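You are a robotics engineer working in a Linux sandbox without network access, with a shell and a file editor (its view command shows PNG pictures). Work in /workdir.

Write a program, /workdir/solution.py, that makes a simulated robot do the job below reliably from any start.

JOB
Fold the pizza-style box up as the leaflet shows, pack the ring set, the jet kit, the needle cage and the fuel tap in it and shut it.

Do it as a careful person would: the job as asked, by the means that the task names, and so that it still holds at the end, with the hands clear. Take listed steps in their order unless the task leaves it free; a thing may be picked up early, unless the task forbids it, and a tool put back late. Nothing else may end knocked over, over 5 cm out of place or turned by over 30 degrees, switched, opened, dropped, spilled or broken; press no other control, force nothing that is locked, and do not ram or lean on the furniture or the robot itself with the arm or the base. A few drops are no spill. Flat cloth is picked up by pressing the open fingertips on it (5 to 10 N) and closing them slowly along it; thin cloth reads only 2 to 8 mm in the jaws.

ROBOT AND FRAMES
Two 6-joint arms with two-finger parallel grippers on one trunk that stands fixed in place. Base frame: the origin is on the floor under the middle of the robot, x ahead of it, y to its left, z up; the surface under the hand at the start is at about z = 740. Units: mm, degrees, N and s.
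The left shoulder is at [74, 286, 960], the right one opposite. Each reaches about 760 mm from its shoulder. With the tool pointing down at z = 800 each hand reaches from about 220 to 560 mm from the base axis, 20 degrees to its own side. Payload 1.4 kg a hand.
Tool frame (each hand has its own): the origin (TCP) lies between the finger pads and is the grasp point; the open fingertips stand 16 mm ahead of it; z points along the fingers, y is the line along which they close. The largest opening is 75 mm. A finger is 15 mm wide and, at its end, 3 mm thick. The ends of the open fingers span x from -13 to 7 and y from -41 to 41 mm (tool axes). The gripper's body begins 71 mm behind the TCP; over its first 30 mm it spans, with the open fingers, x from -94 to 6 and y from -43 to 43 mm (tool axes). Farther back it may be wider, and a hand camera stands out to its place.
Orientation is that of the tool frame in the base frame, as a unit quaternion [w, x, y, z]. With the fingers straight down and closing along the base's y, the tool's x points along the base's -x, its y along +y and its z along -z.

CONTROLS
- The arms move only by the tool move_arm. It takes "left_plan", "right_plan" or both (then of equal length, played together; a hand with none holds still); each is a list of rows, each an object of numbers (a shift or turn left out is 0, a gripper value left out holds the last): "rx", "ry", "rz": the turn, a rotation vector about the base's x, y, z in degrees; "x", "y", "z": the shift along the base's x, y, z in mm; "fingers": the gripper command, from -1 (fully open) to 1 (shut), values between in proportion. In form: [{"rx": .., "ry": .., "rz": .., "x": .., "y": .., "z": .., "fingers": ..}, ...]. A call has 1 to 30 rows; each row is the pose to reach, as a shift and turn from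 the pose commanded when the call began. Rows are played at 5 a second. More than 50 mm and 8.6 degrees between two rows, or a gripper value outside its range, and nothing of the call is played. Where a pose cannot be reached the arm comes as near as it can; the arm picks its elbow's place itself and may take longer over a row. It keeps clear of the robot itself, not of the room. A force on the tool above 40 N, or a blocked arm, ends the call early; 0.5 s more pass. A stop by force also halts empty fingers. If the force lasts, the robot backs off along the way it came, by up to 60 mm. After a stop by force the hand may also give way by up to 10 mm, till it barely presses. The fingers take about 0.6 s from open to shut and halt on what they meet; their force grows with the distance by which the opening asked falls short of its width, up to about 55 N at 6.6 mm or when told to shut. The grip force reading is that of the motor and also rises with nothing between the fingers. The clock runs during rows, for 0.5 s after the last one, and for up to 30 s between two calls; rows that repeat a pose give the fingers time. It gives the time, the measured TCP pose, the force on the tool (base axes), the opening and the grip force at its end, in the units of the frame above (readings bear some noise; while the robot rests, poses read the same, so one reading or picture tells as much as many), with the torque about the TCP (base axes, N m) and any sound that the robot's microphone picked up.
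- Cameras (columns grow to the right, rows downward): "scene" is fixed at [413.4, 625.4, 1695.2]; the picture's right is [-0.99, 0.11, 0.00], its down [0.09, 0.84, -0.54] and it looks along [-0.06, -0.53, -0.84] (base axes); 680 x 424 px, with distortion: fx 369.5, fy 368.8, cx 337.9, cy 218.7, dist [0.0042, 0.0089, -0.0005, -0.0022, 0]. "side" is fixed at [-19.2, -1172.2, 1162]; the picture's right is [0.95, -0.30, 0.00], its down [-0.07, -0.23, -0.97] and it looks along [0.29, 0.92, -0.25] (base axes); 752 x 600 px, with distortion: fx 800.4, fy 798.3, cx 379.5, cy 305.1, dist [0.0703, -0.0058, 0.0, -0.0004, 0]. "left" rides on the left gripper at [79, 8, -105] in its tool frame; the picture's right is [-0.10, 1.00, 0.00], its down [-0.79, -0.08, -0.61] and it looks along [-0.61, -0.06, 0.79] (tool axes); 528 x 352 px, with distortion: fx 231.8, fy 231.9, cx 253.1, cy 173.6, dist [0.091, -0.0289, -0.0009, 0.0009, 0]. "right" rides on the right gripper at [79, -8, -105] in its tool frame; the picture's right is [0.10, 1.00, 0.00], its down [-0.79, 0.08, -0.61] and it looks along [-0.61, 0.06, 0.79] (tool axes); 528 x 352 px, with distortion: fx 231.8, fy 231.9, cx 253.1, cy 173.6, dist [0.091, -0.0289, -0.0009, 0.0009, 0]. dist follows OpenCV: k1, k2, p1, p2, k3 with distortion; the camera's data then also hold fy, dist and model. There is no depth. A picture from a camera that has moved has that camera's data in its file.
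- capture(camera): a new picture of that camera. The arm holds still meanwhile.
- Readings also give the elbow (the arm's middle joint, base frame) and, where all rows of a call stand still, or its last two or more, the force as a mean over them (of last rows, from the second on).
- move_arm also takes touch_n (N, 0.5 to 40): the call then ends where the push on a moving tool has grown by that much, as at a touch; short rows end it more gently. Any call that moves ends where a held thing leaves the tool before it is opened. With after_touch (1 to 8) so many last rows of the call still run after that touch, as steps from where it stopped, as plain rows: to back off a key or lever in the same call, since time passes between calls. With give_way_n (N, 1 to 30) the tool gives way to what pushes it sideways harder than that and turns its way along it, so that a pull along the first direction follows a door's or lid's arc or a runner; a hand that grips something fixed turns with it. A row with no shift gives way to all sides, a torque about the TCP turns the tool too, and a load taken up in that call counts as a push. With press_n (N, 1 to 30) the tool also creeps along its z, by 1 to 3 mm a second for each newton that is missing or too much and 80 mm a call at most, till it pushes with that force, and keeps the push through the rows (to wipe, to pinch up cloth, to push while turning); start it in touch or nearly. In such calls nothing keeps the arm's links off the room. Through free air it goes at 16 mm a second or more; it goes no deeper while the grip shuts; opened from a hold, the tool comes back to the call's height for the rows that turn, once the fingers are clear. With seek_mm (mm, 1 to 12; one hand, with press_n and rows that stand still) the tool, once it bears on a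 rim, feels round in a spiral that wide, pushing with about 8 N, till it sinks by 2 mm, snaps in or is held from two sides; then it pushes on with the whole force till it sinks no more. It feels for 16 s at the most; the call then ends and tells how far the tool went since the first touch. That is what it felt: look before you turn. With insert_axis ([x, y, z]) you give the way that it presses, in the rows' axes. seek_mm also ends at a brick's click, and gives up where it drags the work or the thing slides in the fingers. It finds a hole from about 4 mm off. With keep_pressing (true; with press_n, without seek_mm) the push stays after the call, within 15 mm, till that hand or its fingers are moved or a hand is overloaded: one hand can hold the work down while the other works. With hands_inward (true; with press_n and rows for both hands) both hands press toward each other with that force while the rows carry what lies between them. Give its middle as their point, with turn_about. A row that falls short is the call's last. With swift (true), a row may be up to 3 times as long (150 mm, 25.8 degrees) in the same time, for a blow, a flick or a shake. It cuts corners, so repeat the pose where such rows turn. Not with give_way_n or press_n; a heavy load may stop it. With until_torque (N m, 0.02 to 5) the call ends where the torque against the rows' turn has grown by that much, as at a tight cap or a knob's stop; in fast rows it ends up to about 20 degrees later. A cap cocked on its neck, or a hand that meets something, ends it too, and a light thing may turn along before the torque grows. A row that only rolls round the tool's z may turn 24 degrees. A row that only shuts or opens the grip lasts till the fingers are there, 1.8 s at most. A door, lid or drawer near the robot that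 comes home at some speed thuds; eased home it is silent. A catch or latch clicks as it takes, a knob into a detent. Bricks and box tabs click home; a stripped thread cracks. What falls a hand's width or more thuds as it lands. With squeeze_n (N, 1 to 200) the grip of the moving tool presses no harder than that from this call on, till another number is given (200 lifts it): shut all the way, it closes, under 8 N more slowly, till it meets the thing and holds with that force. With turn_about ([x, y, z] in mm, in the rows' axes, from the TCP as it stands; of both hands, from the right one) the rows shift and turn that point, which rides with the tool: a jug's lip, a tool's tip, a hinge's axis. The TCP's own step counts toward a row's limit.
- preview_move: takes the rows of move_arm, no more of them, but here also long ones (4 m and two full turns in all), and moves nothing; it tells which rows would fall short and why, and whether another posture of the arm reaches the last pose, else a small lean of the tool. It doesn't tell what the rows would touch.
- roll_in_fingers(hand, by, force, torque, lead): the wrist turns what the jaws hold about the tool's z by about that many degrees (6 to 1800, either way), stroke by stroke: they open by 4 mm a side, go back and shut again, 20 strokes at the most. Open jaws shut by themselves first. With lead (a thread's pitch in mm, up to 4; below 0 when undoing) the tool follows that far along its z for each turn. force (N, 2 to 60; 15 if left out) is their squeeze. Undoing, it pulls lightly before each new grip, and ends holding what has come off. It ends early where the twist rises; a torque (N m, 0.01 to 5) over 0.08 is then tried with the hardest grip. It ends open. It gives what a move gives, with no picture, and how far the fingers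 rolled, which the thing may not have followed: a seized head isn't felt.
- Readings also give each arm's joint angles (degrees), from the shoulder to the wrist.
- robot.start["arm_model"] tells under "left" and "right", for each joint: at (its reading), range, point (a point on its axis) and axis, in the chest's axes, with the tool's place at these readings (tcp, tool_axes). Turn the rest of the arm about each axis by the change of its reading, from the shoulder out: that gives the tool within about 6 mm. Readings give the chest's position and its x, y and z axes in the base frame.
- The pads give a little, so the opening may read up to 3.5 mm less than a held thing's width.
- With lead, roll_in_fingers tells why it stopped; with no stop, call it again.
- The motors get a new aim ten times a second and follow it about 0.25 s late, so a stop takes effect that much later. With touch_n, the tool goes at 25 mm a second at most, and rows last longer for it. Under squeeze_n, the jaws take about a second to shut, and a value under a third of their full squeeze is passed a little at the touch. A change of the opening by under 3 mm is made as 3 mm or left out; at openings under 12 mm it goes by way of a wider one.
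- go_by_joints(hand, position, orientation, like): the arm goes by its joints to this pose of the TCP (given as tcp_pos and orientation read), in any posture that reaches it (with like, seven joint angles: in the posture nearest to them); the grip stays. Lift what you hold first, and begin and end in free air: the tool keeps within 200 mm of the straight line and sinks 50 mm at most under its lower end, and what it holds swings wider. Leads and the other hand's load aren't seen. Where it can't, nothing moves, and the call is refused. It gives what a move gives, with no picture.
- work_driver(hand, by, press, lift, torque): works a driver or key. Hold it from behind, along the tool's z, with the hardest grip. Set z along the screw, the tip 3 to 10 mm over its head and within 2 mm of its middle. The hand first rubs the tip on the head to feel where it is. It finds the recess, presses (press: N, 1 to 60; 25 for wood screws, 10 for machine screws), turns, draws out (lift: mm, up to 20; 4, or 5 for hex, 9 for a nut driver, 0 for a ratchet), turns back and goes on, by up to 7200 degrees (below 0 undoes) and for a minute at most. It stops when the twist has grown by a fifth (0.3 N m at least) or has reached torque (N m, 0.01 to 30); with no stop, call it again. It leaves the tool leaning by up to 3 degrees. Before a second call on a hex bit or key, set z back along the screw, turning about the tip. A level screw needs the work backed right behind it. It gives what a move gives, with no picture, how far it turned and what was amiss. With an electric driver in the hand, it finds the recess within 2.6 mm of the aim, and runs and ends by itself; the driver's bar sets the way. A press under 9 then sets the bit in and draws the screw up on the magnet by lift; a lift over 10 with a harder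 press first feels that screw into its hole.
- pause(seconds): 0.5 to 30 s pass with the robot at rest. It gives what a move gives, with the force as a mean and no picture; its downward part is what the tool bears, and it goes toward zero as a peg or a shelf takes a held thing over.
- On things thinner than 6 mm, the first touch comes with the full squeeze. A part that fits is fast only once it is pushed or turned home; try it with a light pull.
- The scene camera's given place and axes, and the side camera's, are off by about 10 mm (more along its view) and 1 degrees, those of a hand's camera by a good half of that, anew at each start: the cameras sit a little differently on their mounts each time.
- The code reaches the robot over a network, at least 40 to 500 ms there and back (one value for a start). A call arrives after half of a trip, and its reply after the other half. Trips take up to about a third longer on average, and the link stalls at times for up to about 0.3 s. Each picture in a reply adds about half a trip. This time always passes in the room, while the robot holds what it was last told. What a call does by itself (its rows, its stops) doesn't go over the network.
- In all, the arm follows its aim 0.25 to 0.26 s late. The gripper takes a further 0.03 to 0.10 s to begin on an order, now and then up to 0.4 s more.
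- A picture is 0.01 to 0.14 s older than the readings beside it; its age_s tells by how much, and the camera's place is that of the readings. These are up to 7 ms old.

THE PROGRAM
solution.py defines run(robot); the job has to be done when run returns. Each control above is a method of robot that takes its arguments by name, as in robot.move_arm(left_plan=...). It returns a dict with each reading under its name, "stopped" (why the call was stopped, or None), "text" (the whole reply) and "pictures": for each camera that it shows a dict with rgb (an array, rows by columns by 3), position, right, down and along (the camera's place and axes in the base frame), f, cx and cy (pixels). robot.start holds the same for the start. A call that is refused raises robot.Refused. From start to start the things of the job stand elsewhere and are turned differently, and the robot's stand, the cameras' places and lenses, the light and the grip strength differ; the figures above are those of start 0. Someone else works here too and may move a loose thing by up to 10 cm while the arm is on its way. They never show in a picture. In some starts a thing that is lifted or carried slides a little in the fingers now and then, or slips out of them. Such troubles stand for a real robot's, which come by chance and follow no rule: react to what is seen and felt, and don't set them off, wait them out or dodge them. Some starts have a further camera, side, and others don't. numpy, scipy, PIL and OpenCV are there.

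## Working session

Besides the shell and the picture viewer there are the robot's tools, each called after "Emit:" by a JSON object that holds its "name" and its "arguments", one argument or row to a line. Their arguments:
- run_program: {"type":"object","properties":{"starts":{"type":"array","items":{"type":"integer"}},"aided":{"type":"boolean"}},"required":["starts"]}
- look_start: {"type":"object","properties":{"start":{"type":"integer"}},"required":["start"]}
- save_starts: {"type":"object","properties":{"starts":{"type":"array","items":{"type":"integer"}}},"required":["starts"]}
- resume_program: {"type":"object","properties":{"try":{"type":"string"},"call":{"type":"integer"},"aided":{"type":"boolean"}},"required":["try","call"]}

Start 0 reads:
t: 0.0
left_tcp_pos: [264.5, 57.2, 985.6]
left_orientation: [-0.001, 0.006, 1.0, -0.006]
left_force: [0.2, 0.1, -0.3]
left_torque: [-0.01, -0.01, 0.0]
left_width: 75.1
left_finger_force: 0.0
left_joint angles: [44.1, 16.3, 0.0, 84.7, 78.6, 89.4, 43.3]
left_elbow: [128.0, 235.3, 1213.0]
right_tcp_pos: [339.3, -199.3, 951.8]
right_orientation: [0.0, -0.003, 1.0, 0.006]
right_force: [0.2, -0.2, -0.5]
right_torque: [0.0, 0.03, 0.0]
right_width: 75.1
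right_finger_force: 0.0
right_joint angles: [17.0, 14.6, 0.0, 94.5, 70.7, 89.3, 16.7]
right_elbow: [143.0, -275.0, 1215.0]
chest position: [0.1, -0.0, 960.1]
chest axes: [[1.0, -0.0002, 0.0], [0.0002, 1.0, 0.0], [0.0, 0.0, 1.0]]
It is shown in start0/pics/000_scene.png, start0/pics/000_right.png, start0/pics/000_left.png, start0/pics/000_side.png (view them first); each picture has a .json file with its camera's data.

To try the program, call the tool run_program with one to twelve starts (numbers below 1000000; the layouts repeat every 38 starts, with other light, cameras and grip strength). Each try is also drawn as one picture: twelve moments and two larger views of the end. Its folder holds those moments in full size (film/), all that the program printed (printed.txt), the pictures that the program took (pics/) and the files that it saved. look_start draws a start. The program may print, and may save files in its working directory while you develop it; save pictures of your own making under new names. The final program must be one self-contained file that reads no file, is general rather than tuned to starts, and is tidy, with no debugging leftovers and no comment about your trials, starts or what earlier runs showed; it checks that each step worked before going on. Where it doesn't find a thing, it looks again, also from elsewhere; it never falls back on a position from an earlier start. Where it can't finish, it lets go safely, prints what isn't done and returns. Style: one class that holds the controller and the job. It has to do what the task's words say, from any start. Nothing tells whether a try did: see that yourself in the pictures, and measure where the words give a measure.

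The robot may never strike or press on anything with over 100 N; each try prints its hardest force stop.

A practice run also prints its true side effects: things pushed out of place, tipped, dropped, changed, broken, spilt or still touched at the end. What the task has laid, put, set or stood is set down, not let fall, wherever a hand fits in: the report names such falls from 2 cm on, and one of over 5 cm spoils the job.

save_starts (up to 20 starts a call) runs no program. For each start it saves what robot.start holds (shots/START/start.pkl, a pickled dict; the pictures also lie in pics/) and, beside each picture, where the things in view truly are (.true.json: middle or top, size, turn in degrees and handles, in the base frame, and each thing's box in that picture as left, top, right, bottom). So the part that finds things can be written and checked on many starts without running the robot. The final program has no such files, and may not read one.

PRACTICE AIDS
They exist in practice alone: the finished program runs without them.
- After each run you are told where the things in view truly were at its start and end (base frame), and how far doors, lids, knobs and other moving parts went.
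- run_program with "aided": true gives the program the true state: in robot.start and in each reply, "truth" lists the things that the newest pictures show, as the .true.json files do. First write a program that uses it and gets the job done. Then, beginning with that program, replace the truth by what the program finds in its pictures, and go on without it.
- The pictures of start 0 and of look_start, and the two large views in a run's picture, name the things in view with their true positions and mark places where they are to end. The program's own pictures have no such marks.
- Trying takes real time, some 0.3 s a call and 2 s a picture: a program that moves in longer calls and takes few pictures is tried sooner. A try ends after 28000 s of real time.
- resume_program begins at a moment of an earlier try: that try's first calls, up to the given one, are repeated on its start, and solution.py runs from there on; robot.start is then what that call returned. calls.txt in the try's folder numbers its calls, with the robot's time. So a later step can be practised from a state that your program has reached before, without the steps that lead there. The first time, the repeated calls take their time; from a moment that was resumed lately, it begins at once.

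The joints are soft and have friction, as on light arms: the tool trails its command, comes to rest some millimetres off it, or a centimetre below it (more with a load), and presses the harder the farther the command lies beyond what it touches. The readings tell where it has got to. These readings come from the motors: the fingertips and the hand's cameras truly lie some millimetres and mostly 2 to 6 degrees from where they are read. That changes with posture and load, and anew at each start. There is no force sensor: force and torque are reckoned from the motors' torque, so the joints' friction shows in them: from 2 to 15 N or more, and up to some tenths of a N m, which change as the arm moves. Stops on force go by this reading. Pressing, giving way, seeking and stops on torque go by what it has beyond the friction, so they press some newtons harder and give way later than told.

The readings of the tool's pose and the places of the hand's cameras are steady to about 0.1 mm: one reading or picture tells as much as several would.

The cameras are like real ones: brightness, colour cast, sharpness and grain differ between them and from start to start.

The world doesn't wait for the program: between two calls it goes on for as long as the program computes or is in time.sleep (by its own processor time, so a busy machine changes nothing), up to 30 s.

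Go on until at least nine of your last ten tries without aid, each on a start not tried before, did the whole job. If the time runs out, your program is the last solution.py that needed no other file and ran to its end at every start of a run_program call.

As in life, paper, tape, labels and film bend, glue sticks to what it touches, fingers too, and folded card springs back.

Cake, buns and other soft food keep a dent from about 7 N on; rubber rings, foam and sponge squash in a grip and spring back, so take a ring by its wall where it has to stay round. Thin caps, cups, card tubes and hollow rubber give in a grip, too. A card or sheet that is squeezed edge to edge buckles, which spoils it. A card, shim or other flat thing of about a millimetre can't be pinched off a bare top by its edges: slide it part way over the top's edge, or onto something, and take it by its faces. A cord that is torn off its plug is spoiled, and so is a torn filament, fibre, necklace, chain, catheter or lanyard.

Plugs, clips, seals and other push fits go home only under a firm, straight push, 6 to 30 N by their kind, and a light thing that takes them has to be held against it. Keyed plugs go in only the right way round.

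```bash
cd /workdir; ls -laR . | head -60; cat start0/pics/*.json; nproc; free -g; python3 -c "import numpy, scipy, cv2, PIL; print(numpy.__version__, scipy.__version__, cv2.__version__, PIL.__version__)"; pip list 2>/dev/null
```

```text
.:
total 16
drwxr-xr-x  4 agent agent 4096 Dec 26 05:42 .
drwxr-xr-x 22 root  root  4096 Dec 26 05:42 ..
drwxr-xr-x  2 agent agent 4096 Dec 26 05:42 pics
drwxr-xr-x  3 agent agent 4096 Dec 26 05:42 start0

./pics:
total 8
drwxr-xr-x 2 agent agent 4096 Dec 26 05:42 .
drwxr-xr-x 4 agent agent 4096 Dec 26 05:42 ..

./start0:
total 12
drwxr-xr-x 3 agent agent 4096 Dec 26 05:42 .
drwxr-xr-x 4 agent agent 4096 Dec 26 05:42 ..
drwxr-xr-x 2 agent agent 4096 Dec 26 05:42 pics

./start0/pics:
total 1516
drwxr-xr-x 2 agent agent   4096 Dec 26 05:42 .
drwxr-xr-x 3 agent agent   4096 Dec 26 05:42 ..
-rw-r--r-- 1 agent agent    273 Jan  1  1970 000_left.json
-rw-r--r-- 1 agent agent 236055 Jan  1  1970 000_left.png
-rw-r--r-- 1 agent agent    271 Jan  1  1970 000_right.json
-rw-r--r-- 1 agent agent 259950 Jan  1  1970 000_right.png
-rw-r--r-- 1 agent agent    275 Jan  1  1970 000_scene.json
-rw-r--r-- 1 agent agent 494954 Jan  1  1970 000_scene.png
-rw-r--r-- 1 agent agent    273 Jan  1  1970 000_side.json
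-rw-r--r-- 1 agent agent 529945 Jan  1  1970 000_side.png
{"position": [186.6, 67.3, 1090.7], "right": [0.1102, 0.9938, -0.0126], "down": [0.786, -0.0794, 0.613], "along": [0.6083, -0.0775, -0.7899], "f": 231.8, "cx": 253.1, "cy": 173.6, "fy": 231.9, "dist": [0.091, -0.0289, -0.0009, 0.0009, 0], "model": "radial", "age_s": 0.042}{"position": [262.2, -209.5, 1056.3], "right": [-0.1026, 0.9946, 0.0128], "down": [0.7857, 0.0732, 0.6143], "along": [0.61, 0.073, -0.789], "f": 231.8, "cx": 253.1, "cy": 173.6, "fy": 231.9, "dist": [0.091, -0.0289, -0.0009, 0.0009, 0], "model": "radial", "age_s": 0.023}{"position": [413.4, 625.4, 1695.2], "right": [-0.9945, 0.1051, 0.0], "down": [0.0887, 0.8397, -0.5358], "along": [-0.0563, -0.5328, -0.8444], "f": 369.5, "cx": 337.9, "cy": 218.7, "fy": 368.8, "dist": [0.0042, 0.0089, -0.0005, -0.0022, 0], "model": "radial", "age_s": 0.014}{"position": [-19.2, -1172.2, 1162.0], "right": [0.9529, -0.3034, 0.0], "down": [-0.0746, -0.2343, -0.9693], "along": [0.294, 0.9236, -0.2459], "f": 800.4, "cx": 379.5, "cy": 305.1, "fy": 798.3, "dist": [0.0703, -0.0058, 0.0, -0.0004, 0], "model": "radial", "age_s": 0.041}2
               total        used        free      shared  buff/cache   available
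Mem:               3           0           3           0           0           3
Swap:              0           0           0
2.3.5 1.16.1 4.12.0 12.3.0
```

View /workdir/start0/pics/000_scene.png

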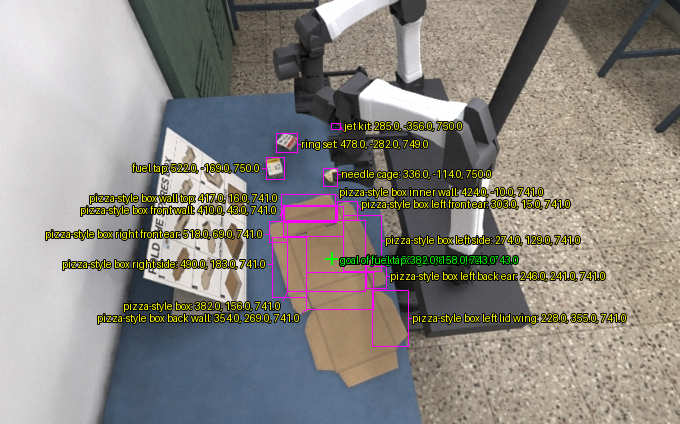

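View /workdir/start0/pics/000_right.png

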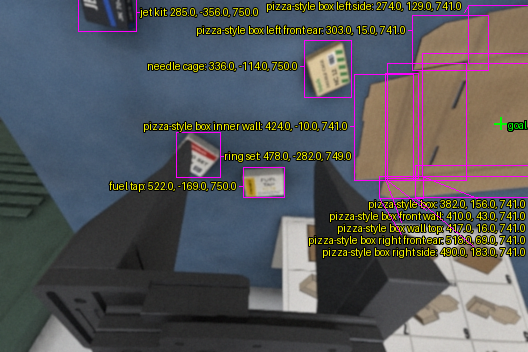

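View /workdir/start0/pics/000_left.png

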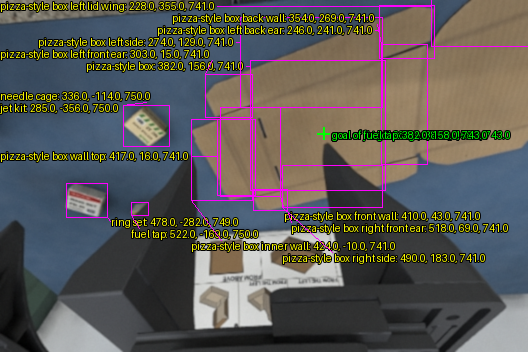

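View /workdir/start0/pics/000_side.png

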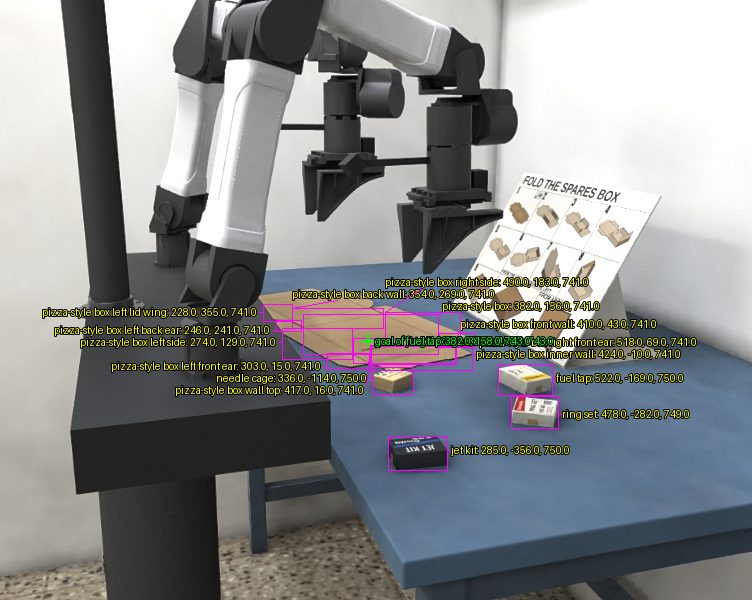

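Emit:
{"name": "save_starts", "arguments": {
  "starts": [0,1,2,3,4,5,6,7,8,9,10,11,12,13,14,15,16,17,18,19]
}}

```text
shots/0: start.pkl, pics/000_scene.true.json, pics/000_right.true.json, pics/000_left.true.json, pics/000_side.true.json
shots/1: start.pkl, pics/000_scene.true.json, pics/000_right.true.json, pics/000_left.true.json, pics/000_side.true.json
shots/2: start.pkl, pics/000_scene.true.json, pics/000_right.true.json, pics/000_left.true.json, pics/000_side.true.json
shots/3: start.pkl, pics/000_scene.true.json, pics/000_right.true.json, pics/000_left.true.json, pics/000_side.true.json
shots/4: start.pkl, pics/000_scene.true.json, pics/000_right.true.json, pics/000_left.true.json, pics/000_side.true.json
shots/5: start.pkl, pics/000_scene.true.json, pics/000_right.true.json, pics/000_left.true.json, pics/000_side.true.json
shots/6: start.pkl, pics/000_scene.true.json, pics/000_right.true.json, pics/000_left.true.json, pics/000_side.true.json
shots/7: start.pkl, pics/000_scene.true.json, pics/000_right.true.json, pics/000_left.true.json, pics/000_side.true.json
shots/8: start.pkl, pics/000_scene.true.json, pics/000_right.true.json, pics/000_left.true.json, pics/000_side.true.json
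shots/9: start.pkl, pics/000_scene.true.json, pics/000_right.true.json, pics/000_left.true.json, pics/000_side.true.json
shots/10: start.pkl, pics/000_scene.true.json, pics/000_right.true.json, pics/000_left.true.json, pics/000_side.true.json
shots/11: start.pkl, pics/000_scene.true.json, pics/000_right.true.json, pics/000_left.true.json, pics/000_side.true.json
shots/12: start.pkl, pics/000_scene.true.json, pics/000_right.true.json, pics/000_left.true.json, pics/000_side.true.json
shots/13: start.pkl, pics/000_scene.true.json, pics/000_right.true.json, pics/000_left.true.json, pics/000_side.true.json
shots/14: start.pkl, pics/000_scene.true.json, pics/000_right.true.json, pics/000_left.true.json, pics/000_side.true.json
shots/15: start.pkl, pics/000_scene.true.json, pics/000_right.true.json, pics/000_left.true.json, pics/000_side.true.json
shots/16: start.pkl, pics/000_scene.true.json, pics/000_right.true.json, pics/000_left.true.json, pics/000_side.true.json
shots/17: start.pkl, pics/000_scene.true.json, pics/000_right.true.json, pics/000_left.true.json, pics/000_side.true.json
shots/18: start.pkl, pics/000_scene.true.json, pics/000_right.true.json, pics/000_left.true.json, pics/000_side.true.json
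shots/19: start.pkl, pics/000_scene.true.json, pics/000_right.true.json, pics/000_left.true.json, pics/000_side.true.json
```

Emit:
{"name": "save_starts", "arguments": {
  "starts": [20,21,22,23,24,25,26,27,28,29,30,31,32,33,34,35,36,37]
}}

```text
shots/20: start.pkl, pics/000_scene.true.json, pics/000_right.true.json, pics/000_left.true.json, pics/000_side.true.json
shots/21: start.pkl, pics/000_scene.true.json, pics/000_right.true.json, pics/000_left.true.json, pics/000_side.true.json
shots/22: start.pkl, pics/000_scene.true.json, pics/000_right.true.json, pics/000_left.true.json, pics/000_side.true.json
shots/23: start.pkl, pics/000_scene.true.json, pics/000_right.true.json, pics/000_left.true.json, pics/000_side.true.json
shots/24: start.pkl, pics/000_scene.true.json, pics/000_right.true.json, pics/000_left.true.json, pics/000_side.true.json
shots/25: start.pkl, pics/000_scene.true.json, pics/000_right.true.json, pics/000_left.true.json, pics/000_side.true.json
shots/26: start.pkl, pics/000_scene.true.json, pics/000_right.true.json, pics/000_left.true.json, pics/000_side.true.json
shots/27: start.pkl, pics/000_scene.true.json, pics/000_right.true.json, pics/000_left.true.json, pics/000_side.true.json
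shots/28: start.pkl, pics/000_scene.true.json, pics/000_right.true.json, pics/000_left.true.json, pics/000_side.true.json
shots/29: start.pkl, pics/000_scene.true.json, pics/000_right.true.json, pics/000_left.true.json, pics/000_side.true.json
shots/30: start.pkl, pics/000_scene.true.json, pics/000_right.true.json, pics/000_left.true.json, pics/000_side.true.json
shots/31: start.pkl, pics/000_scene.true.json, pics/000_right.true.json, pics/000_left.true.json, pics/000_side.true.json
shots/32: start.pkl, pics/000_scene.true.json, pics/000_right.true.json, pics/000_left.true.json, pics/000_side.true.json
shots/33: start.pkl, pics/000_scene.true.json, pics/000_right.true.json, pics/000_left.true.json, pics/000_side.true.json
shots/34: start.pkl, pics/000_scene.true.json, pics/000_right.true.json, pics/000_left.true.json, pics/000_side.true.json
shots/35: start.pkl, pics/000_scene.true.json, pics/000_right.true.json, pics/000_left.true.json, pics/000_side.true.json
shots/36: start.pkl, pics/000_scene.true.json, pics/000_right.true.json, pics/000_left.true.json, pics/000_side.true.json
shots/37: start.pkl, pics/000_scene.true.json, pics/000_right.true.json, pics/000_left.true.json, pics/000_side.true.json
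```

```bash
cd /workdir; ls shots/0 shots/0/pics; cat shots/0/pics/000_scene.true.json; echo; python3 -c "
import pickle
d=pickle.load(open('shots/0/start.pkl','rb'))
for k,v in d.items():
    if k=='pictures':
        for c,p in v.items(): print(c,{kk:(vv if kk!='rgb' else vv.shape) for kk,vv in p.items()})
    else: print(k,repr(v))
"
```

```text
shots/0:
pics
start.pkl

shots/0/pics:
000_left.json
000_left.png
000_left.true.json
000_right.json
000_right.png
000_right.true.json
000_scene.json
000_scene.png
000_scene.true.json
000_side.json
000_side.png
000_side.true.json
{"time_s": 0.0, "things": [{"name": "pizza-style box", "centre": [382.0, 156.0, 741.0], "size": [173.0, 183.0, 3.0], "yaw": 14.0, "tilt": 0, "foot_top_z": [740.0, 743.0], "box": [287, 220, 365, 291]}, {"name": "ring set", "centre": [478.0, -282.0, 749.0], "size": [54.0, 54.0, 18.0], "yaw": 56.0, "tilt": 0, "foot_top_z": [740.0, 758.0], "box": [276, 133, 297, 152]}, {"name": "pizza-style box inside", "top": [382.0, 158.0, 743.0], "size": [146.0, 146.0], "yaw": 14.0}, {"name": "jet kit", "centre": [285.0, -356.0, 750.0], "size": [60.0, 42.0, 20.0], "yaw": 175.0, "tilt": 0, "foot_top_z": [740.0, 760.0], "box": [331, 123, 340, 129]}, {"name": "needle cage", "centre": [336.0, -114.0, 750.0], "size": [45.0, 40.0, 20.0], "yaw": -149.0, "tilt": 0, "foot_top_z": [740.0, 760.0], "box": [323, 168, 337, 186]}, {"name": "fuel tap", "centre": [522.0, -169.0, 750.0], "size": [66.0, 46.0, 21.0], "yaw": 100.0, "tilt": 0, "foot_top_z": [740.0, 761.0], "box": [266, 157, 284, 179]}, {"name": "pizza-style box left front ear", "centre": [303.0, 15.0, 741.0], "handles": [[318.0, -5.0, 741.0]], "moves": "turns", "axis": [-0.97, -0.24, 0.0], "pivot": [295.0, 43.0, 741.0], "now": -0.0, "shut_open": [90.0, 0.0], "box": [337, 201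, 357, 220]}, {"name": "pizza-style box left side", "centre": [274.0, 129.0, 741.0], "moves": "turns", "axis": [-0.24, 0.97, 0.0], "pivot": [298.0, 135.0, 741.0], "now": 0.0, "shut_open": [90.0, 0.0], "box": [343, 215, 381, 271]}, {"name": "pizza-style box front wall", "centre": [410.0, 43.0, 741.0], "moves": "turns", "axis": [-0.97, -0.24, 0.0], "pivot": [404.0, 67.0, 741.0], "now": -0.0, "shut_open": [90.0, 0.0], "box": [283, 206, 343, 236]}, {"name": "pizza-style box wall top", "centre": [417.0, 16.0, 741.0], "moves": "turns", "axis": [-0.97, -0.24, 0.0], "pivot": [416.0, 20.0, 741.0], "now": -0.0, "shut_open": [90.0, 0.0], "box": [284, 205, 336, 222]}, {"name": "pizza-style box inner wall", "centre": [424.0, -10.0, 741.0], "handles": [[428.0, -26.0, 741.0]], "moves": "turns", "axis": [-0.97, -0.24, 0.0], "pivot": [418.0, 13.0, 741.0], "now": 0.0, "shut_open": [90.0, 0.0], "box": [281, 194, 335, 221]}, {"name": "pizza-style box left back ear", "centre": [246.0, 241.0, 741.0], "handles": [[250.0, 264.0, 741.0]], "moves": "turns", "axis": [0.97, 0.24, 0.0], "pivot": [252.0, 214.0, 741.0], "now": 0.0, "shut_open": [90.0, 0.0], "box": [366, 266, 386, 288]}, {"name": "pizza-style box back wall", "centre": [354.0, 269.0, 741.0], "moves": "turns", "axis": [0.97, 0.24, 0.0], "pivot": [360.0, 245.0, 741.0], "now": -0.0, "shut_open": [90.0, 0.0], "box": [306, 272, 373, 309]}, {"name": "pizza-style box right front ear", "centre": [518.0, 69.0, 741.0], "handles": [[520.0, 46.0, 741.0]], "moves": "turns", "axis": [-0.97, -0.24, 0.0], "pivot": [512.0, 98.0, 741.0], "now": -0.0, "shut_open": [90.0, 0.0], "box": [269, 221, 287, 242]}, {"name": "pizza-style box right side", "centre": [490.0, 183.0, 741.0], "moves": "turns", "axis": [0.24, -0.97, 0.0], "pivot": [466.0, 177.0, 741.0], "now":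 0.0, "shut_open": [90.0, 0.0], "box": [272, 237, 306, 297]}, {"name": "pizza-style box left lid wing", "centre": [228.0, 355.0, 741.0], "handles": [[211.0, 362.0, 741.0]], "moves": "turns", "axis": [-0.24, 0.97, 0.0], "pivot": [247.0, 356.0, 741.0], "now": 0.0, "shut_open": [90.0, 0.0], "box": [372, 290, 408, 346]}]}
stopped None
text 't: 0.0\nleft_tcp_pos: [264.5, 57.2, 985.6]\nleft_orientation: [-0.001, 0.006, 1.0, -0.006]\nleft_force: [0.2, 0.1, -0.3]\nleft_torque: [-0.01, -0.01, 0.0]\nleft_width: 75.1\nleft_finger_force: 0.0\nleft_joint angles: [44.1, 16.3, 0.0, 84.7, 78.6, 89.4, 43.3]\nleft_elbow: [128.0, 235.3, 1213.0]\nright_tcp_pos: [339.3, -199.3, 951.8]\nright_orientation: [0.0, -0.003, 1.0, 0.006]\nright_force: [0.2, -0.2, -0.5]\nright_torque: [0.0, 0.03, 0.0]\nright_width: 75.1\nright_finger_force: 0.0\nright_joint angles: [17.0, 14.6, 0.0, 94.5, 70.7, 89.3, 16.7]\nright_elbow: [143.0, -275.0, 1215.0]\nchest position: [0.1, -0.0, 960.1]\nchest axes: [[1.0, -0.0002, 0.0], [0.0002, 1.0, 0.0], [0.0, 0.0, 1.0]]'
t 0.0
left_tcp_pos [264.5, 57.2, 985.6]
left_orientation [-0.001, 0.006, 1.0, -0.006]
left_force [0.2, 0.1, -0.3]
left_torque [-0.01, -0.01, 0.0]
left_width 75.1
left_finger_force 0.0
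left_joint angles [44.1, 16.3, 0.0, 84.7, 78.6, 89.4, 43.3]
left_elbow [128.0, 235.3, 1213.0]
right_tcp_pos [339.3, -199.3, 951.8]
right_orientation [0.0, -0.003, 1.0, 0.006]
right_force [0.2, -0.2, -0.5]
right_torque [0.0, 0.03, 0.0]
right_width 75.1
right_finger_force 0.0
right_joint angles [17.0, 14.6, 0.0, 94.5, 70.7, 89.3, 16.7]
right_elbow [143.0, -275.0, 1215.0]
chest position [0.1, -0.0, 960.1]
chest axes [[1.0, -0.0002, 0.0], [0.0002, 1.0, 0.0], [0.0, 0.0, 1.0]]
scene {'position': array([ 413.4,  625.4, 1695.2]), 'right': array([-0.9945,  0.1051,  0.    ]), 'down': array([ 0.0887,  0.8397, -0.5358]), 'along': array([-0.0563, -0.5328, -0.8444]), 'f': 369.5, 'cx': 337.9, 'cy': 218.7, 'fy': 368.8, 'dist': array([ 0.0042,  0.0089, -0.0005, -0.0022,  0.    ]), 'model': 'radial', 'age_s': 0.014, 'rgb': (424, 680, 3)}
right {'position': array([ 262.2, -209.5, 1056.3]), 'right': array([-0.1026,  0.9946,  0.0128]), 'down': array([0.7857, 0.0732, 0.6143]), 'along': array([ 0.61 ,  0.073, -0.789]), 'f': 231.8, 'cx': 253.1, 'cy': 173.6, 'fy': 231.9, 'dist': array([ 0.091 , -0.0289, -0.0009,  0.0009,  0.    ]), 'model': 'radial', 'age_s': 0.023, 'rgb': (352, 528, 3)}
left {'position': array([ 186.6,   67.3, 1090.7]), 'right': array([ 0.1102,  0.9938, -0.0126]), 'down': array([ 0.786 , -0.0794,  0.613 ]), 'along': array([ 0.6083, -0.0775, -0.7899]), 'f': 231.8, 'cx': 253.1, 'cy': 173.6, 'fy': 231.9, 'dist': array([ 0.091 , -0.0289, -0.0009,  0.0009,  0.    ]), 'model': 'radial', 'age_s': 0.042, 'rgb': (352, 528, 3)}
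side {'position': array([  -19.2, -1172.2,  1162. ]), 'right': array([ 0.9529, -0.3034,  0.    ]), 'down': array([-0.0746, -0.2343, -0.9693]), 'along': array([ 0.294 ,  0.9236, -0.2459]), 'f': 800.4, 'cx': 379.5, 'cy': 305.1, 'fy': 798.3, 'dist': array([ 0.0703, -0.0058,  0.    , -0.0004,  0.    ]), 'model': 'radial', 'age_s': 0.041, 'rgb': (600, 752, 3)}
arm_model {'left': {'at': [44.06, 16.27, 0.0, 84.71, 78.55, 89.42, 43.33], 'range': [[-148.0, 173.0], [-88.0, 118.0], [0.0, 0.0], [2.0, 175.0], [-88.0, 88.0], [2.0, 178.0], [-118.0, 118.0]], 'point': [[60.0, 300.0, -40.9], [74.4, 286.1, 0.0], [74.4, 286.1, 0.0], [127.5, 234.6, 253.4], [308.6, 59.4, 265.7], [337.4, 31.6, 192.0], [309.0, 58.6, 156.4]], 'axis': [[0.0, 0.0, -1.0], [0.6954, 0.7186, 0.0], [0.0, 0.0, 0.0], [0.6954, 0.7186, 0.0], [0.6954, 0.7186, 0.0], [0.7186, -0.6954, 0.0082], [0.0011, 0.013, 0.9999]], 'slides': [False, False, False, False, False, False, False], 'tcp': [264.8, 57.4, 25.4], 'tool_axes': [[-0.9999, 0.0127, 0.0009], [0.0127, 0.9998, -0.013], [-0.0011, -0.013, -0.9999]]}, 'right': {'at': [16.99, 14.58, 0.0, 94.48, 70.68, 89.31, 16.71], 'range': [[-148.0, 173.0], [-88.0, 118.0], [0.0, 0.0], [2.0, 175.0], [-88.0, 88.0], [2.0, 178.0], [-118.0, 118.0]], 'point': [[60.0, -300.0, -40.9], [79.1, -294.1, 0.0], [79.1, -294.1, 0.0], [142.7, -274.7, 255.5], [382.9, -201.3, 232.2], [421.0, -189.7, 158.4], [383.2, -200.8, 122.9]], 'axis': [[0.0, 0.0, 1.0], [-0.2921, 0.9564, 0.0], [0.0, 0.0, 0.0], [-0.2921, 0.9564, 0.0], [-0.2921, 0.9564, 0.0], [-0.9564, -0.2921, -0.0044], [0.0007, 0.0128, -0.9999]], 'slides': [False, False, False, False, False, False, False], 'tcp': [339.3, -199.4, -8.1], 'tool_axes': [[-1.0, -0.0048, -0.0008], [-0.0048, 0.9999, 0.0128], [0.0007, 0.0128, -0.9999]]}}
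```

```bash
cd /workdir; python3 -c "
import json,pickle
for s in range(38):
    th={}
    for c in ['scene','left','right','side']:
        try:
            for t in json.load(open(f'shots/{s}/pics/000_{c}.true.json'))['things']: th[t['name']]=t
        except Exception as e: pass
    d=pickle.load(open(f'shots/{s}/start.pkl','rb'))
    b=th['pizza-style box']
    print(s,b['centre'],b['size'],b['yaw'],th['pizza-style box inside']['size'], 'L',d['left_tcp_pos'],'R',d['right_tcp_pos'], list(d['pictures']))
    print('    ',[(n,t['centre'],t['size'],t['yaw']) for n,t in th.items() if not n.startswith('pizza')])
"
python3 -c "
import json
names=set()
for s in range(38):
    for c in ['scene','left','right','side']:
        try:
            for t in json.load(open(f'/workdir/shots/{s}/pics/000_{c}.true.json'))['things']: names.add(t['name'])
        except: pass
print(names)"
```

```text
0 [382.0, 156.0, 741.0] [173.0, 183.0, 3.0] 14.0 [146.0, 146.0] L [264.5, 57.2, 985.6] R [339.3, -199.3, 951.8] ['scene', 'right', 'left', 'side']
     [('ring set', [478.0, -282.0, 749.0], [54.0, 54.0, 18.0], 56.0), ('jet kit', [285.0, -356.0, 750.0], [60.0, 42.0, 20.0], 175.0), ('needle cage', [336.0, -114.0, 750.0], [45.0, 40.0, 20.0], -149.0), ('fuel tap', [522.0, -169.0, 750.0], [66.0, 46.0, 21.0], 100.0)]
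1 [498.0, 191.0, 741.0] [173.0, 183.0, 3.0] 9.0 [146.0, 146.0] L [314.1, 107.6, 987.2] R [335.6, -205.5, 952.2] ['scene', 'right', 'left', 'side']
     [('ring set', [649.0, -201.0, 749.0], [54.0, 54.0, 18.0], -97.0), ('jet kit', [582.0, -59.0, 750.0], [60.0, 42.0, 20.0], -147.0), ('needle cage', [517.0, -203.0, 750.0], [45.0, 40.0, 20.0], -4.0), ('fuel tap', [492.0, -397.0, 750.0], [66.0, 46.0, 21.0], -176.0)]
2 [451.0, 95.0, 741.0] [173.0, 183.0, 3.0] -21.0 [146.0, 146.0] L [269.7, 45.5, 951.8] R [226.5, -500.2, 987.7] ['scene', 'right', 'left', 'side']
     [('ring set', [455.0, -300.0, 749.0], [54.0, 54.0, 18.0], -6.0), ('jet kit', [373.0, -216.0, 750.0], [60.0, 42.0, 20.0], -78.0), ('needle cage', [653.0, -106.0, 750.0], [45.0, 40.0, 20.0], -114.0), ('fuel tap', [577.0, -380.0, 750.0], [66.0, 46.0, 21.0], -29.0)]
3 [387.0, 59.0, 741.0] [173.0, 183.0, 3.0] 18.0 [146.0, 146.0] L [270.5, 42.7, 953.0] R [303.7, -250.7, 951.2] ['scene', 'right', 'left', 'side']
     [('ring set', [549.0, -201.0, 749.0], [54.0, 54.0, 18.0], 53.0), ('jet kit', [442.0, -275.0, 750.0], [60.0, 42.0, 20.0], -79.0), ('needle cage', [357.0, -241.0, 750.0], [45.0, 40.0, 20.0], -58.0), ('fuel tap', [695.0, -167.0, 750.0], [66.0, 46.0, 21.0], 169.0)]
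4 [392.0, 143.0, 741.0] [173.0, 183.0, 3.0] 14.0 [146.0, 146.0] L [267.1, 45.4, 954.0] R [333.4, -210.6, 978.7] ['scene', 'right', 'left', 'side']
     [('ring set', [315.0, -281.0, 749.0], [54.0, 54.0, 18.0], 124.0), ('jet kit', [278.0, -382.0, 750.0], [60.0, 42.0, 20.0], 86.0), ('needle cage', [257.0, -86.0, 750.0], [45.0, 40.0, 20.0], 60.0), ('fuel tap', [525.0, -219.0, 750.0], [66.0, 46.0, 21.0], -157.0)]
5 [305.0, 200.0, 741.0] [173.0, 183.0, 3.0] -12.0 [146.0, 146.0] L [312.6, 122.0, 988.9] R [358.9, -161.6, 951.1] ['scene', 'right', 'left', 'side']
     [('ring set', [261.0, -111.0, 749.0], [54.0, 54.0, 18.0], 111.0), ('jet kit', [442.0, -54.0, 750.0], [60.0, 42.0, 20.0], 36.0), ('needle cage', [375.0, -289.0, 750.0], [45.0, 40.0, 20.0], 151.0), ('fuel tap', [399.0, -158.0, 750.0], [66.0, 46.0, 21.0], -6.0)]
6 [468.0, 191.0, 741.0] [173.0, 183.0, 3.0] 4.0 [146.0, 146.0] L [309.5, 122.5, 951.7] R [352.7, -176.4, 952.3] ['scene', 'right', 'left', 'side']
     [('ring set', [291.0, -304.0, 749.0], [54.0, 54.0, 18.0], 137.0), ('jet kit', [260.0, 30.0, 750.0], [60.0, 42.0, 20.0], -25.0), ('needle cage', [309.0, -208.0, 750.0], [45.0, 40.0, 20.0], 161.0), ('fuel tap', [322.0, -103.0, 750.0], [66.0, 46.0, 21.0], 87.0)]
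7 [380.0, 66.0, 741.0] [173.0, 183.0, 3.0] 10.0 [146.0, 146.0] L [273.0, -8.8, 953.1] R [324.2, -376.9, 973.8] ['scene', 'right', 'left', 'side']
     [('ring set', [274.0, -379.0, 749.0], [54.0, 54.0, 18.0], 7.0), ('jet kit', [302.0, -273.0, 750.0], [60.0, 42.0, 20.0], 102.0), ('needle cage', [389.0, -245.0, 750.0], [45.0, 40.0, 20.0], -100.0), ('fuel tap', [463.0, -367.0, 750.0], [66.0, 46.0, 21.0], -101.0)]
8 [395.0, 116.0, 741.0] [173.0, 183.0, 3.0] -2.0 [146.0, 146.0] L [265.2, 69.1, 1002.7] R [336.3, -205.0, 952.2] ['scene', 'right', 'left', 'side']
     [('ring set', [276.0, -140.0, 749.0], [54.0, 54.0, 18.0], -170.0), ('jet kit', [330.0, -260.0, 750.0], [60.0, 42.0, 20.0], 124.0), ('needle cage', [209.0, -1.0, 750.0], [45.0, 40.0, 20.0], 137.0), ('fuel tap', [428.0, -189.0, 750.0], [66.0, 46.0, 21.0], -165.0)]
9 [423.0, 249.0, 741.0] [173.0, 183.0, 3.0] -7.0 [146.0, 146.0] L [302.1, 255.3, 949.0] R [322.1, -85.9, 951.5] ['scene', 'right', 'left', 'side']
     [('ring set', [669.0, -13.0, 749.0], [54.0, 54.0, 18.0], -102.0), ('jet kit', [315.0, 2.0, 750.0], [60.0, 42.0, 20.0], 118.0), ('needle cage', [575.0, -56.0, 750.0], [45.0, 40.0, 20.0], -133.0), ('fuel tap', [427.0, -9.0, 750.0], [66.0, 46.0, 21.0], -110.0)]
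10 [413.0, 180.0, 741.0] [173.0, 183.0, 3.0] 17.0 [146.0, 146.0] L [260.7, 85.3, 987.3] R [300.3, -141.7, 1005.6] ['scene', 'right', 'left', 'side']
     [('ring set', [240.0, 0.0, 749.0], [54.0, 54.0, 18.0], 167.0), ('jet kit', [347.0, -179.0, 750.0], [60.0, 42.0, 20.0], -165.0), ('needle cage', [428.0, -259.0, 750.0], [45.0, 40.0, 20.0], -121.0), ('fuel tap', [352.0, -63.0, 750.0], [66.0, 46.0, 21.0], 169.0)]
11 [389.0, 179.0, 741.0] [173.0, 183.0, 3.0] -1.0 [146.0, 146.0] L [269.0, 50.4, 981.5] R [327.6, -219.2, 950.6] ['scene', 'right', 'left', 'side']
     [('ring set', [436.0, -311.0, 749.0], [54.0, 54.0, 18.0], -117.0), ('jet kit', [338.0, -272.0, 750.0], [60.0, 42.0, 20.0], 138.0), ('needle cage', [643.0, -282.0, 750.0], [45.0, 40.0, 20.0], 1.0), ('fuel tap', [559.0, -74.0, 750.0], [66.0, 46.0, 21.0], 9.0)]
12 [408.0, 90.0, 741.0] [173.0, 183.0, 3.0] -20.0 [146.0, 146.0] L [269.9, 29.8, 990.7] R [318.5, -234.0, 950.4] ['scene', 'right', 'left', 'side']
     [('ring set', [275.0, -259.0, 749.0], [54.0, 54.0, 18.0], -60.0), ('jet kit', [475.0, -277.0, 750.0], [60.0, 42.0, 20.0], 69.0), ('needle cage', [561.0, -107.0, 750.0], [45.0, 40.0, 20.0], -135.0), ('fuel tap', [369.0, -255.0, 750.0], [66.0, 46.0, 21.0], -61.0)]
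13 [330.0, 135.0, 741.0] [173.0, 183.0, 3.0] 14.0 [146.0, 146.0] L [272.0, 29.4, 953.5] R [351.8, -310.5, 951.7] ['scene', 'right', 'left', 'side']
     [('ring set', [429.0, -180.0, 749.0], [54.0, 54.0, 18.0], -146.0), ('jet kit', [225.0, -418.0, 750.0], [60.0, 42.0, 20.0], -115.0), ('needle cage', [349.0, -238.0, 750.0], [45.0, 40.0, 20.0], 16.0), ('fuel tap', [335.0, -348.0, 750.0], [66.0, 46.0, 21.0], 36.0)]
14 [413.0, 124.0, 741.0] [173.0, 183.0, 3.0] -19.0 [146.0, 146.0] L [351.4, 183.3, 951.2] R [292.8, -156.9, 986.7] ['scene', 'right', 'left', 'side']
     [('ring set', [322.0, -136.0, 749.0], [54.0, 54.0, 18.0], -153.0), ('jet kit', [599.0, -5.0, 750.0], [60.0, 42.0, 20.0], -8.0), ('needle cage', [470.0, -144.0, 750.0], [45.0, 40.0, 20.0], 176.0), ('fuel tap', [597.0, -176.0, 750.0], [66.0, 46.0, 21.0], 47.0)]
15 [545.0, 153.0, 741.0] [173.0, 183.0, 3.0] 25.0 [146.0, 146.0] L [310.0, 121.3, 953.7] R [303.2, -135.8, 1011.7] ['scene', 'right', 'left', 'side']
     [('ring set', [615.0, -118.0, 749.0], [54.0, 54.0, 18.0], -4.0), ('jet kit', [454.0, -241.0, 750.0], [60.0, 42.0, 20.0], -73.0), ('needle cage', [433.0, -134.0, 750.0], [45.0, 40.0, 20.0], 39.0), ('fuel tap', [559.0, -221.0, 750.0], [66.0, 46.0, 21.0], -25.0)]
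16 [309.0, 118.0, 741.0] [173.0, 183.0, 3.0] 40.0 [146.0, 146.0] L [272.4, 18.0, 952.9] R [301.3, -254.0, 951.3] ['scene', 'right', 'left', 'side']
     [('ring set', [272.0, -141.0, 749.0], [54.0, 54.0, 18.0], 168.0), ('jet kit', [284.0, -355.0, 750.0], [60.0, 42.0, 20.0], 127.0), ('needle cage', [275.0, -236.0, 750.0], [45.0, 40.0, 20.0], 4.0), ('fuel tap', [474.0, -296.0, 750.0], [66.0, 46.0, 21.0], -39.0)]
17 [491.0, 259.0, 741.0] [173.0, 183.0, 3.0] 25.0 [146.0, 146.0] L [347.6, 188.4, 951.8] R [319.6, -93.0, 951.9] ['scene', 'right', 'left', 'side']
     [('ring set', [432.0, -230.0, 749.0], [54.0, 54.0, 18.0], 70.0), ('jet kit', [654.0, -24.0, 750.0], [60.0, 42.0, 20.0], -87.0), ('needle cage', [405.0, -73.0, 750.0], [45.0, 40.0, 20.0], 97.0), ('fuel tap', [551.0, -5.0, 750.0], [66.0, 46.0, 21.0], -23.0)]
18 [388.0, 170.0, 741.0] [173.0, 183.0, 3.0] -5.0 [146.0, 146.0] L [271.0, 29.9, 953.4] R [370.3, -299.2, 951.8] ['scene', 'right', 'left', 'side']
     [('ring set', [293.0, -86.0, 749.0], [54.0, 54.0, 18.0], 9.0), ('jet kit', [458.0, -331.0, 750.0], [60.0, 42.0, 20.0], -95.0), ('needle cage', [497.0, -252.0, 750.0], [45.0, 40.0, 20.0], 159.0), ('fuel tap', [385.0, -175.0, 750.0], [66.0, 46.0, 21.0], 54.0)]
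19 [433.0, 132.0, 741.0] [173.0, 183.0, 3.0] 27.0 [146.0, 146.0] L [317.7, 108.5, 951.1] R [366.6, -244.5, 951.1] ['scene', 'right', 'left', 'side']
     [('ring set', [395.0, -134.0, 749.0], [54.0, 54.0, 18.0], -128.0), ('jet kit', [422.0, -251.0, 750.0], [60.0, 42.0, 20.0], 83.0), ('needle cage', [558.0, -88.0, 750.0], [45.0, 40.0, 20.0], -138.0), ('fuel tap', [326.0, -245.0, 750.0], [66.0, 46.0, 21.0], 63.0)]
20 [479.0, 153.0, 741.0] [173.0, 183.0, 3.0] 15.0 [146.0, 146.0] L [323.0, 75.7, 953.6] R [247.4, -482.1, 1020.1] ['scene', 'right', 'left', 'side']
     [('ring set', [410.0, -213.0, 749.0], [54.0, 54.0, 18.0], 93.0), ('jet kit', [610.0, -311.0, 750.0], [60.0, 42.0, 20.0], 98.0), ('needle cage', [376.0, -103.0, 750.0], [45.0, 40.0, 20.0], 160.0), ('fuel tap', [618.0, -175.0, 750.0], [66.0, 46.0, 21.0], -34.0)]
21 [453.0, 88.0, 741.0] [173.0, 183.0, 3.0] 12.0 [146.0, 146.0] L [271.6, 24.4, 952.1] R [356.9, -321.0, 950.5] ['scene', 'right', 'left', 'side']
     [('ring set', [415.0, -310.0, 749.0], [54.0, 54.0, 18.0], -178.0), ('jet kit', [517.0, -365.0, 750.0], [60.0, 42.0, 20.0], -152.0), ('needle cage', [547.0, -222.0, 750.0], [45.0, 40.0, 20.0], -173.0), ('fuel tap', [711.0, -259.0, 750.0], [66.0, 46.0, 21.0], -169.0)]
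22 [352.0, 84.0, 741.0] [173.0, 183.0, 3.0] -9.0 [146.0, 146.0] L [272.0, 31.2, 953.2] R [328.2, -271.9, 995.9] ['scene', 'right', 'left', 'side']
     [('ring set', [278.0, -266.0, 749.0], [54.0, 54.0, 18.0], 68.0), ('jet kit', [369.0, -171.0, 750.0], [60.0, 42.0, 20.0], 162.0), ('needle cage', [487.0, -108.0, 750.0], [45.0, 40.0, 20.0], 75.0), ('fuel tap', [364.0, -267.0, 750.0], [66.0, 46.0, 21.0], 72.0)]
23 [394.0, 290.0, 741.0] [173.0, 183.0, 3.0] 26.0 [146.0, 146.0] L [301.0, 143.4, 972.1] R [314.6, -104.1, 953.0] ['scene', 'right', 'left', 'side']
     [('ring set', [323.0, 13.0, 749.0], [54.0, 54.0, 18.0], 55.0), ('jet kit', [348.0, -144.0, 750.0], [60.0, 42.0, 20.0], 69.0), ('needle cage', [485.0, -44.0, 750.0], [45.0, 40.0, 20.0], 137.0), ('fuel tap', [398.0, -252.0, 750.0], [66.0, 46.0, 21.0], 118.0)]
24 [320.0, 168.0, 741.0] [173.0, 183.0, 3.0] -1.0 [146.0, 146.0] L [310.4, 118.3, 950.7] R [274.9, -190.5, 1025.1] ['scene', 'right', 'left', 'side']
     [('ring set', [318.0, -157.0, 749.0], [54.0, 54.0, 18.0], 147.0), ('jet kit', [442.0, -137.0, 750.0], [60.0, 42.0, 20.0], -17.0), ('needle cage', [480.0, -52.0, 750.0], [45.0, 40.0, 20.0], -112.0), ('fuel tap', [471.0, -254.0, 750.0], [66.0, 46.0, 21.0], -25.0)]
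25 [414.0, 176.0, 741.0] [173.0, 183.0, 3.0] 0.0 [146.0, 146.0] L [264.4, 70.4, 994.2] R [302.1, -139.3, 1002.4] ['scene', 'right', 'left', 'side']
     [('ring set', [355.0, -169.0, 749.0], [54.0, 54.0, 18.0], -61.0), ('jet kit', [374.0, -304.0, 750.0], [60.0, 42.0, 20.0], 171.0), ('needle cage', [468.0, -80.0, 750.0], [45.0, 40.0, 20.0], 162.0), ('fuel tap', [489.0, -255.0, 750.0], [66.0, 46.0, 21.0], -147.0)]
26 [336.0, 251.0, 741.0] [173.0, 183.0, 3.0] -16.0 [146.0, 146.0] L [255.0, 92.9, 1012.4] R [314.3, -105.7, 952.2] ['scene', 'right', 'left', 'side']
     [('ring set', [412.0, -114.0, 749.0], [54.0, 54.0, 18.0], -97.0), ('jet kit', [360.0, -309.0, 750.0], [60.0, 42.0, 20.0], -164.0), ('needle cage', [279.0, -165.0, 750.0], [45.0, 40.0, 20.0], 99.0), ('fuel tap', [542.0, -192.0, 750.0], [66.0, 46.0, 21.0], 89.0)]
27 [443.0, 231.0, 741.0] [173.0, 183.0, 3.0] 21.0 [146.0, 146.0] L [356.0, 170.8, 952.2] R [316.0, -101.0, 976.3] ['scene', 'right', 'left', 'side']
     [('ring set', [357.0, -229.0, 749.0], [54.0, 54.0, 18.0], -23.0), ('jet kit', [413.0, -109.0, 750.0], [60.0, 42.0, 20.0], -15.0), ('needle cage', [390.0, -30.0, 750.0], [45.0, 40.0, 20.0], -164.0), ('fuel tap', [527.0, -161.0, 750.0], [66.0, 46.0, 21.0], -135.0)]
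28 [395.0, 23.0, 741.0] [173.0, 183.0, 3.0] 34.0 [146.0, 146.0] L [272.3, 8.1, 984.9] R [283.6, -370.1, 1007.1] ['scene', 'right', 'left', 'side']
     [('ring set', [308.0, -173.0, 749.0], [54.0, 54.0, 18.0], 47.0), ('jet kit', [265.0, -308.0, 750.0], [60.0, 42.0, 20.0], 24.0), ('needle cage', [445.0, -413.0, 750.0], [45.0, 40.0, 20.0], 78.0), ('fuel tap', [383.0, -278.0, 750.0], [66.0, 46.0, 21.0], 82.0)]
29 [494.0, -43.0, 741.0] [173.0, 183.0, 3.0] 3.0 [146.0, 146.0] L [272.3, 17.9, 953.7] R [304.8, -249.1, 993.0] ['scene', 'right', 'left', 'side']
     [('ring set', [413.0, -322.0, 749.0], [54.0, 54.0, 18.0], -163.0), ('jet kit', [313.0, -286.0, 750.0], [60.0, 42.0, 20.0], 80.0), ('needle cage', [304.0, -51.0, 750.0], [45.0, 40.0, 20.0], 165.0), ('fuel tap', [502.0, -378.0, 750.0], [66.0, 46.0, 21.0], 47.0)]
30 [430.0, 302.0, 741.0] [173.0, 183.0, 3.0] -38.0 [146.0, 146.0] L [356.4, 174.5, 952.6] R [301.4, -139.5, 1008.2] ['scene', 'right', 'left', 'side']
     [('ring set', [414.0, -66.0, 749.0], [54.0, 54.0, 18.0], 65.0), ('jet kit', [441.0, -193.0, 750.0], [60.0, 42.0, 20.0], -136.0), ('needle cage', [506.0, -18.0, 750.0], [45.0, 40.0, 20.0], 1.0), ('fuel tap', [252.0, -172.0, 750.0], [66.0, 46.0, 21.0], -22.0)]
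31 [459.0, 40.0, 741.0] [173.0, 183.0, 3.0] -1.0 [146.0, 146.0] L [268.0, 51.3, 984.6] R [313.2, -239.7, 950.2] ['scene', 'right', 'left', 'side']
     [('ring set', [318.0, -157.0, 749.0], [54.0, 54.0, 18.0], 159.0), ('jet kit', [325.0, -270.0, 750.0], [60.0, 42.0, 20.0], -98.0), ('needle cage', [510.0, -236.0, 750.0], [45.0, 40.0, 20.0], -80.0), ('fuel tap', [606.0, -178.0, 750.0], [66.0, 46.0, 21.0], 25.0)]
32 [439.0, 99.0, 741.0] [173.0, 183.0, 3.0] -1.0 [146.0, 146.0] L [262.5, 69.3, 1006.0] R [314.7, -237.6, 1010.2] ['scene', 'right', 'left', 'side']
     [('ring set', [398.0, -167.0, 749.0], [54.0, 54.0, 18.0], 32.0), ('jet kit', [302.0, -185.0, 750.0], [60.0, 42.0, 20.0], 103.0), ('needle cage', [348.0, -308.0, 750.0], [45.0, 40.0, 20.0], -58.0), ('fuel tap', [545.0, -175.0, 750.0], [66.0, 46.0, 21.0], 80.0)]
33 [430.0, 81.0, 741.0] [173.0, 183.0, 3.0] 29.0 [146.0, 146.0] L [273.0, 21.2, 953.3] R [321.6, -228.6, 951.7] ['scene', 'right', 'left', 'side']
     [('ring set', [313.0, -223.0, 749.0], [54.0, 54.0, 18.0], 175.0), ('jet kit', [303.0, -118.0, 750.0], [60.0, 42.0, 20.0], -169.0), ('needle cage', [373.0, -310.0, 750.0], [45.0, 40.0, 20.0], -8.0), ('fuel tap', [405.0, -142.0, 750.0], [66.0, 46.0, 21.0], 0.0)]
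34 [460.0, 61.0, 741.0] [173.0, 183.0, 3.0] 33.0 [146.0, 146.0] L [265.5, 65.2, 979.0] R [340.0, -198.4, 977.7] ['scene', 'right', 'left', 'side']
     [('ring set', [275.0, -185.0, 749.0], [54.0, 54.0, 18.0], 163.0), ('jet kit', [561.0, -240.0, 750.0], [60.0, 42.0, 20.0], 62.0), ('needle cage', [406.0, -170.0, 750.0], [45.0, 40.0, 20.0], -88.0), ('fuel tap', [413.0, -259.0, 750.0], [66.0, 46.0, 21.0], 109.0)]
35 [356.0, 168.0, 741.0] [173.0, 183.0, 3.0] 4.0 [146.0, 146.0] L [318.0, 96.4, 952.0] R [335.5, -207.8, 972.0] ['scene', 'right', 'left', 'side']
     [('ring set', [359.0, -121.0, 749.0], [54.0, 54.0, 18.0], -162.0), ('jet kit', [325.0, -262.0, 750.0], [60.0, 42.0, 20.0], -63.0), ('needle cage', [466.0, -78.0, 750.0], [45.0, 40.0, 20.0], 52.0), ('fuel tap', [249.0, -165.0, 750.0], [66.0, 46.0, 21.0], 92.0)]
36 [416.0, 170.0, 741.0] [173.0, 183.0, 3.0] -25.0 [146.0, 146.0] L [268.0, 46.1, 994.7] R [240.8, -488.9, 1004.2] ['scene', 'right', 'left', 'side']
     [('ring set', [491.0, -210.0, 749.0], [54.0, 54.0, 18.0], -138.0), ('jet kit', [544.0, -69.0, 750.0], [60.0, 42.0, 20.0], -16.0), ('needle cage', [309.0, -179.0, 750.0], [45.0, 40.0, 20.0], -165.0), ('fuel tap', [599.0, -275.0, 750.0], [66.0, 46.0, 21.0], 119.0)]
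37 [446.0, 150.0, 741.0] [173.0, 183.0, 3.0] 25.0 [146.0, 146.0] L [323.4, 71.8, 953.4] R [289.5, -163.7, 1012.7] ['scene', 'right', 'left', 'side']
     [('ring set', [378.0, -273.0, 749.0], [54.0, 54.0, 18.0], 109.0), ('jet kit', [490.0, -278.0, 750.0], [60.0, 42.0, 20.0], -127.0), ('needle cage', [504.0, -154.0, 750.0], [45.0, 40.0, 20.0], 136.0), ('fuel tap', [626.0, -174.0, 750.0], [66.0, 46.0, 21.0], 44.0)]
{'pizza-style box inner wall', 'pizza-style box lid flap', 'needle cage', 'pizza-style box front wall', 'pizza-style box right side', 'ring set', 'pizza-style box left lid wing', 'fuel tap', 'pizza-style box left front ear', 'pizza-style box right back ear', 'pizza-style box left side', 'pizza-style box right front ear', 'pizza-style box back wall', 'pizza-style box inside', 'jet kit', 'pizza-style box left back ear', 'pizza-style box', 'pizza-style box wall top', 'pizza-style box lid'}
```

```bash
cd /workdir; mkdir -p v; python3 -c "
from PIL import Image
import pickle
ims=[Image.fromarray(pickle.load(open(f'shots/{s}/start.pkl','rb'))['pictures']['scene']['rgb']) for s in range(12)]
W=Image.new('RGB',(680*3,424*4))
for i,im in enumerate(ims): W.paste(im,((i%3)*680,(i//3)*424))
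W.save('v/m.png')
im=Image.fromarray(pickle.load(open(f'shots/0/start.pkl','rb'))['pictures']['side']['rgb'])
im.crop((440,160,680,380)).resize((1200,1100),Image.LANCZOS).save('v/leaf.png')
"
```

```text
(no output)
```

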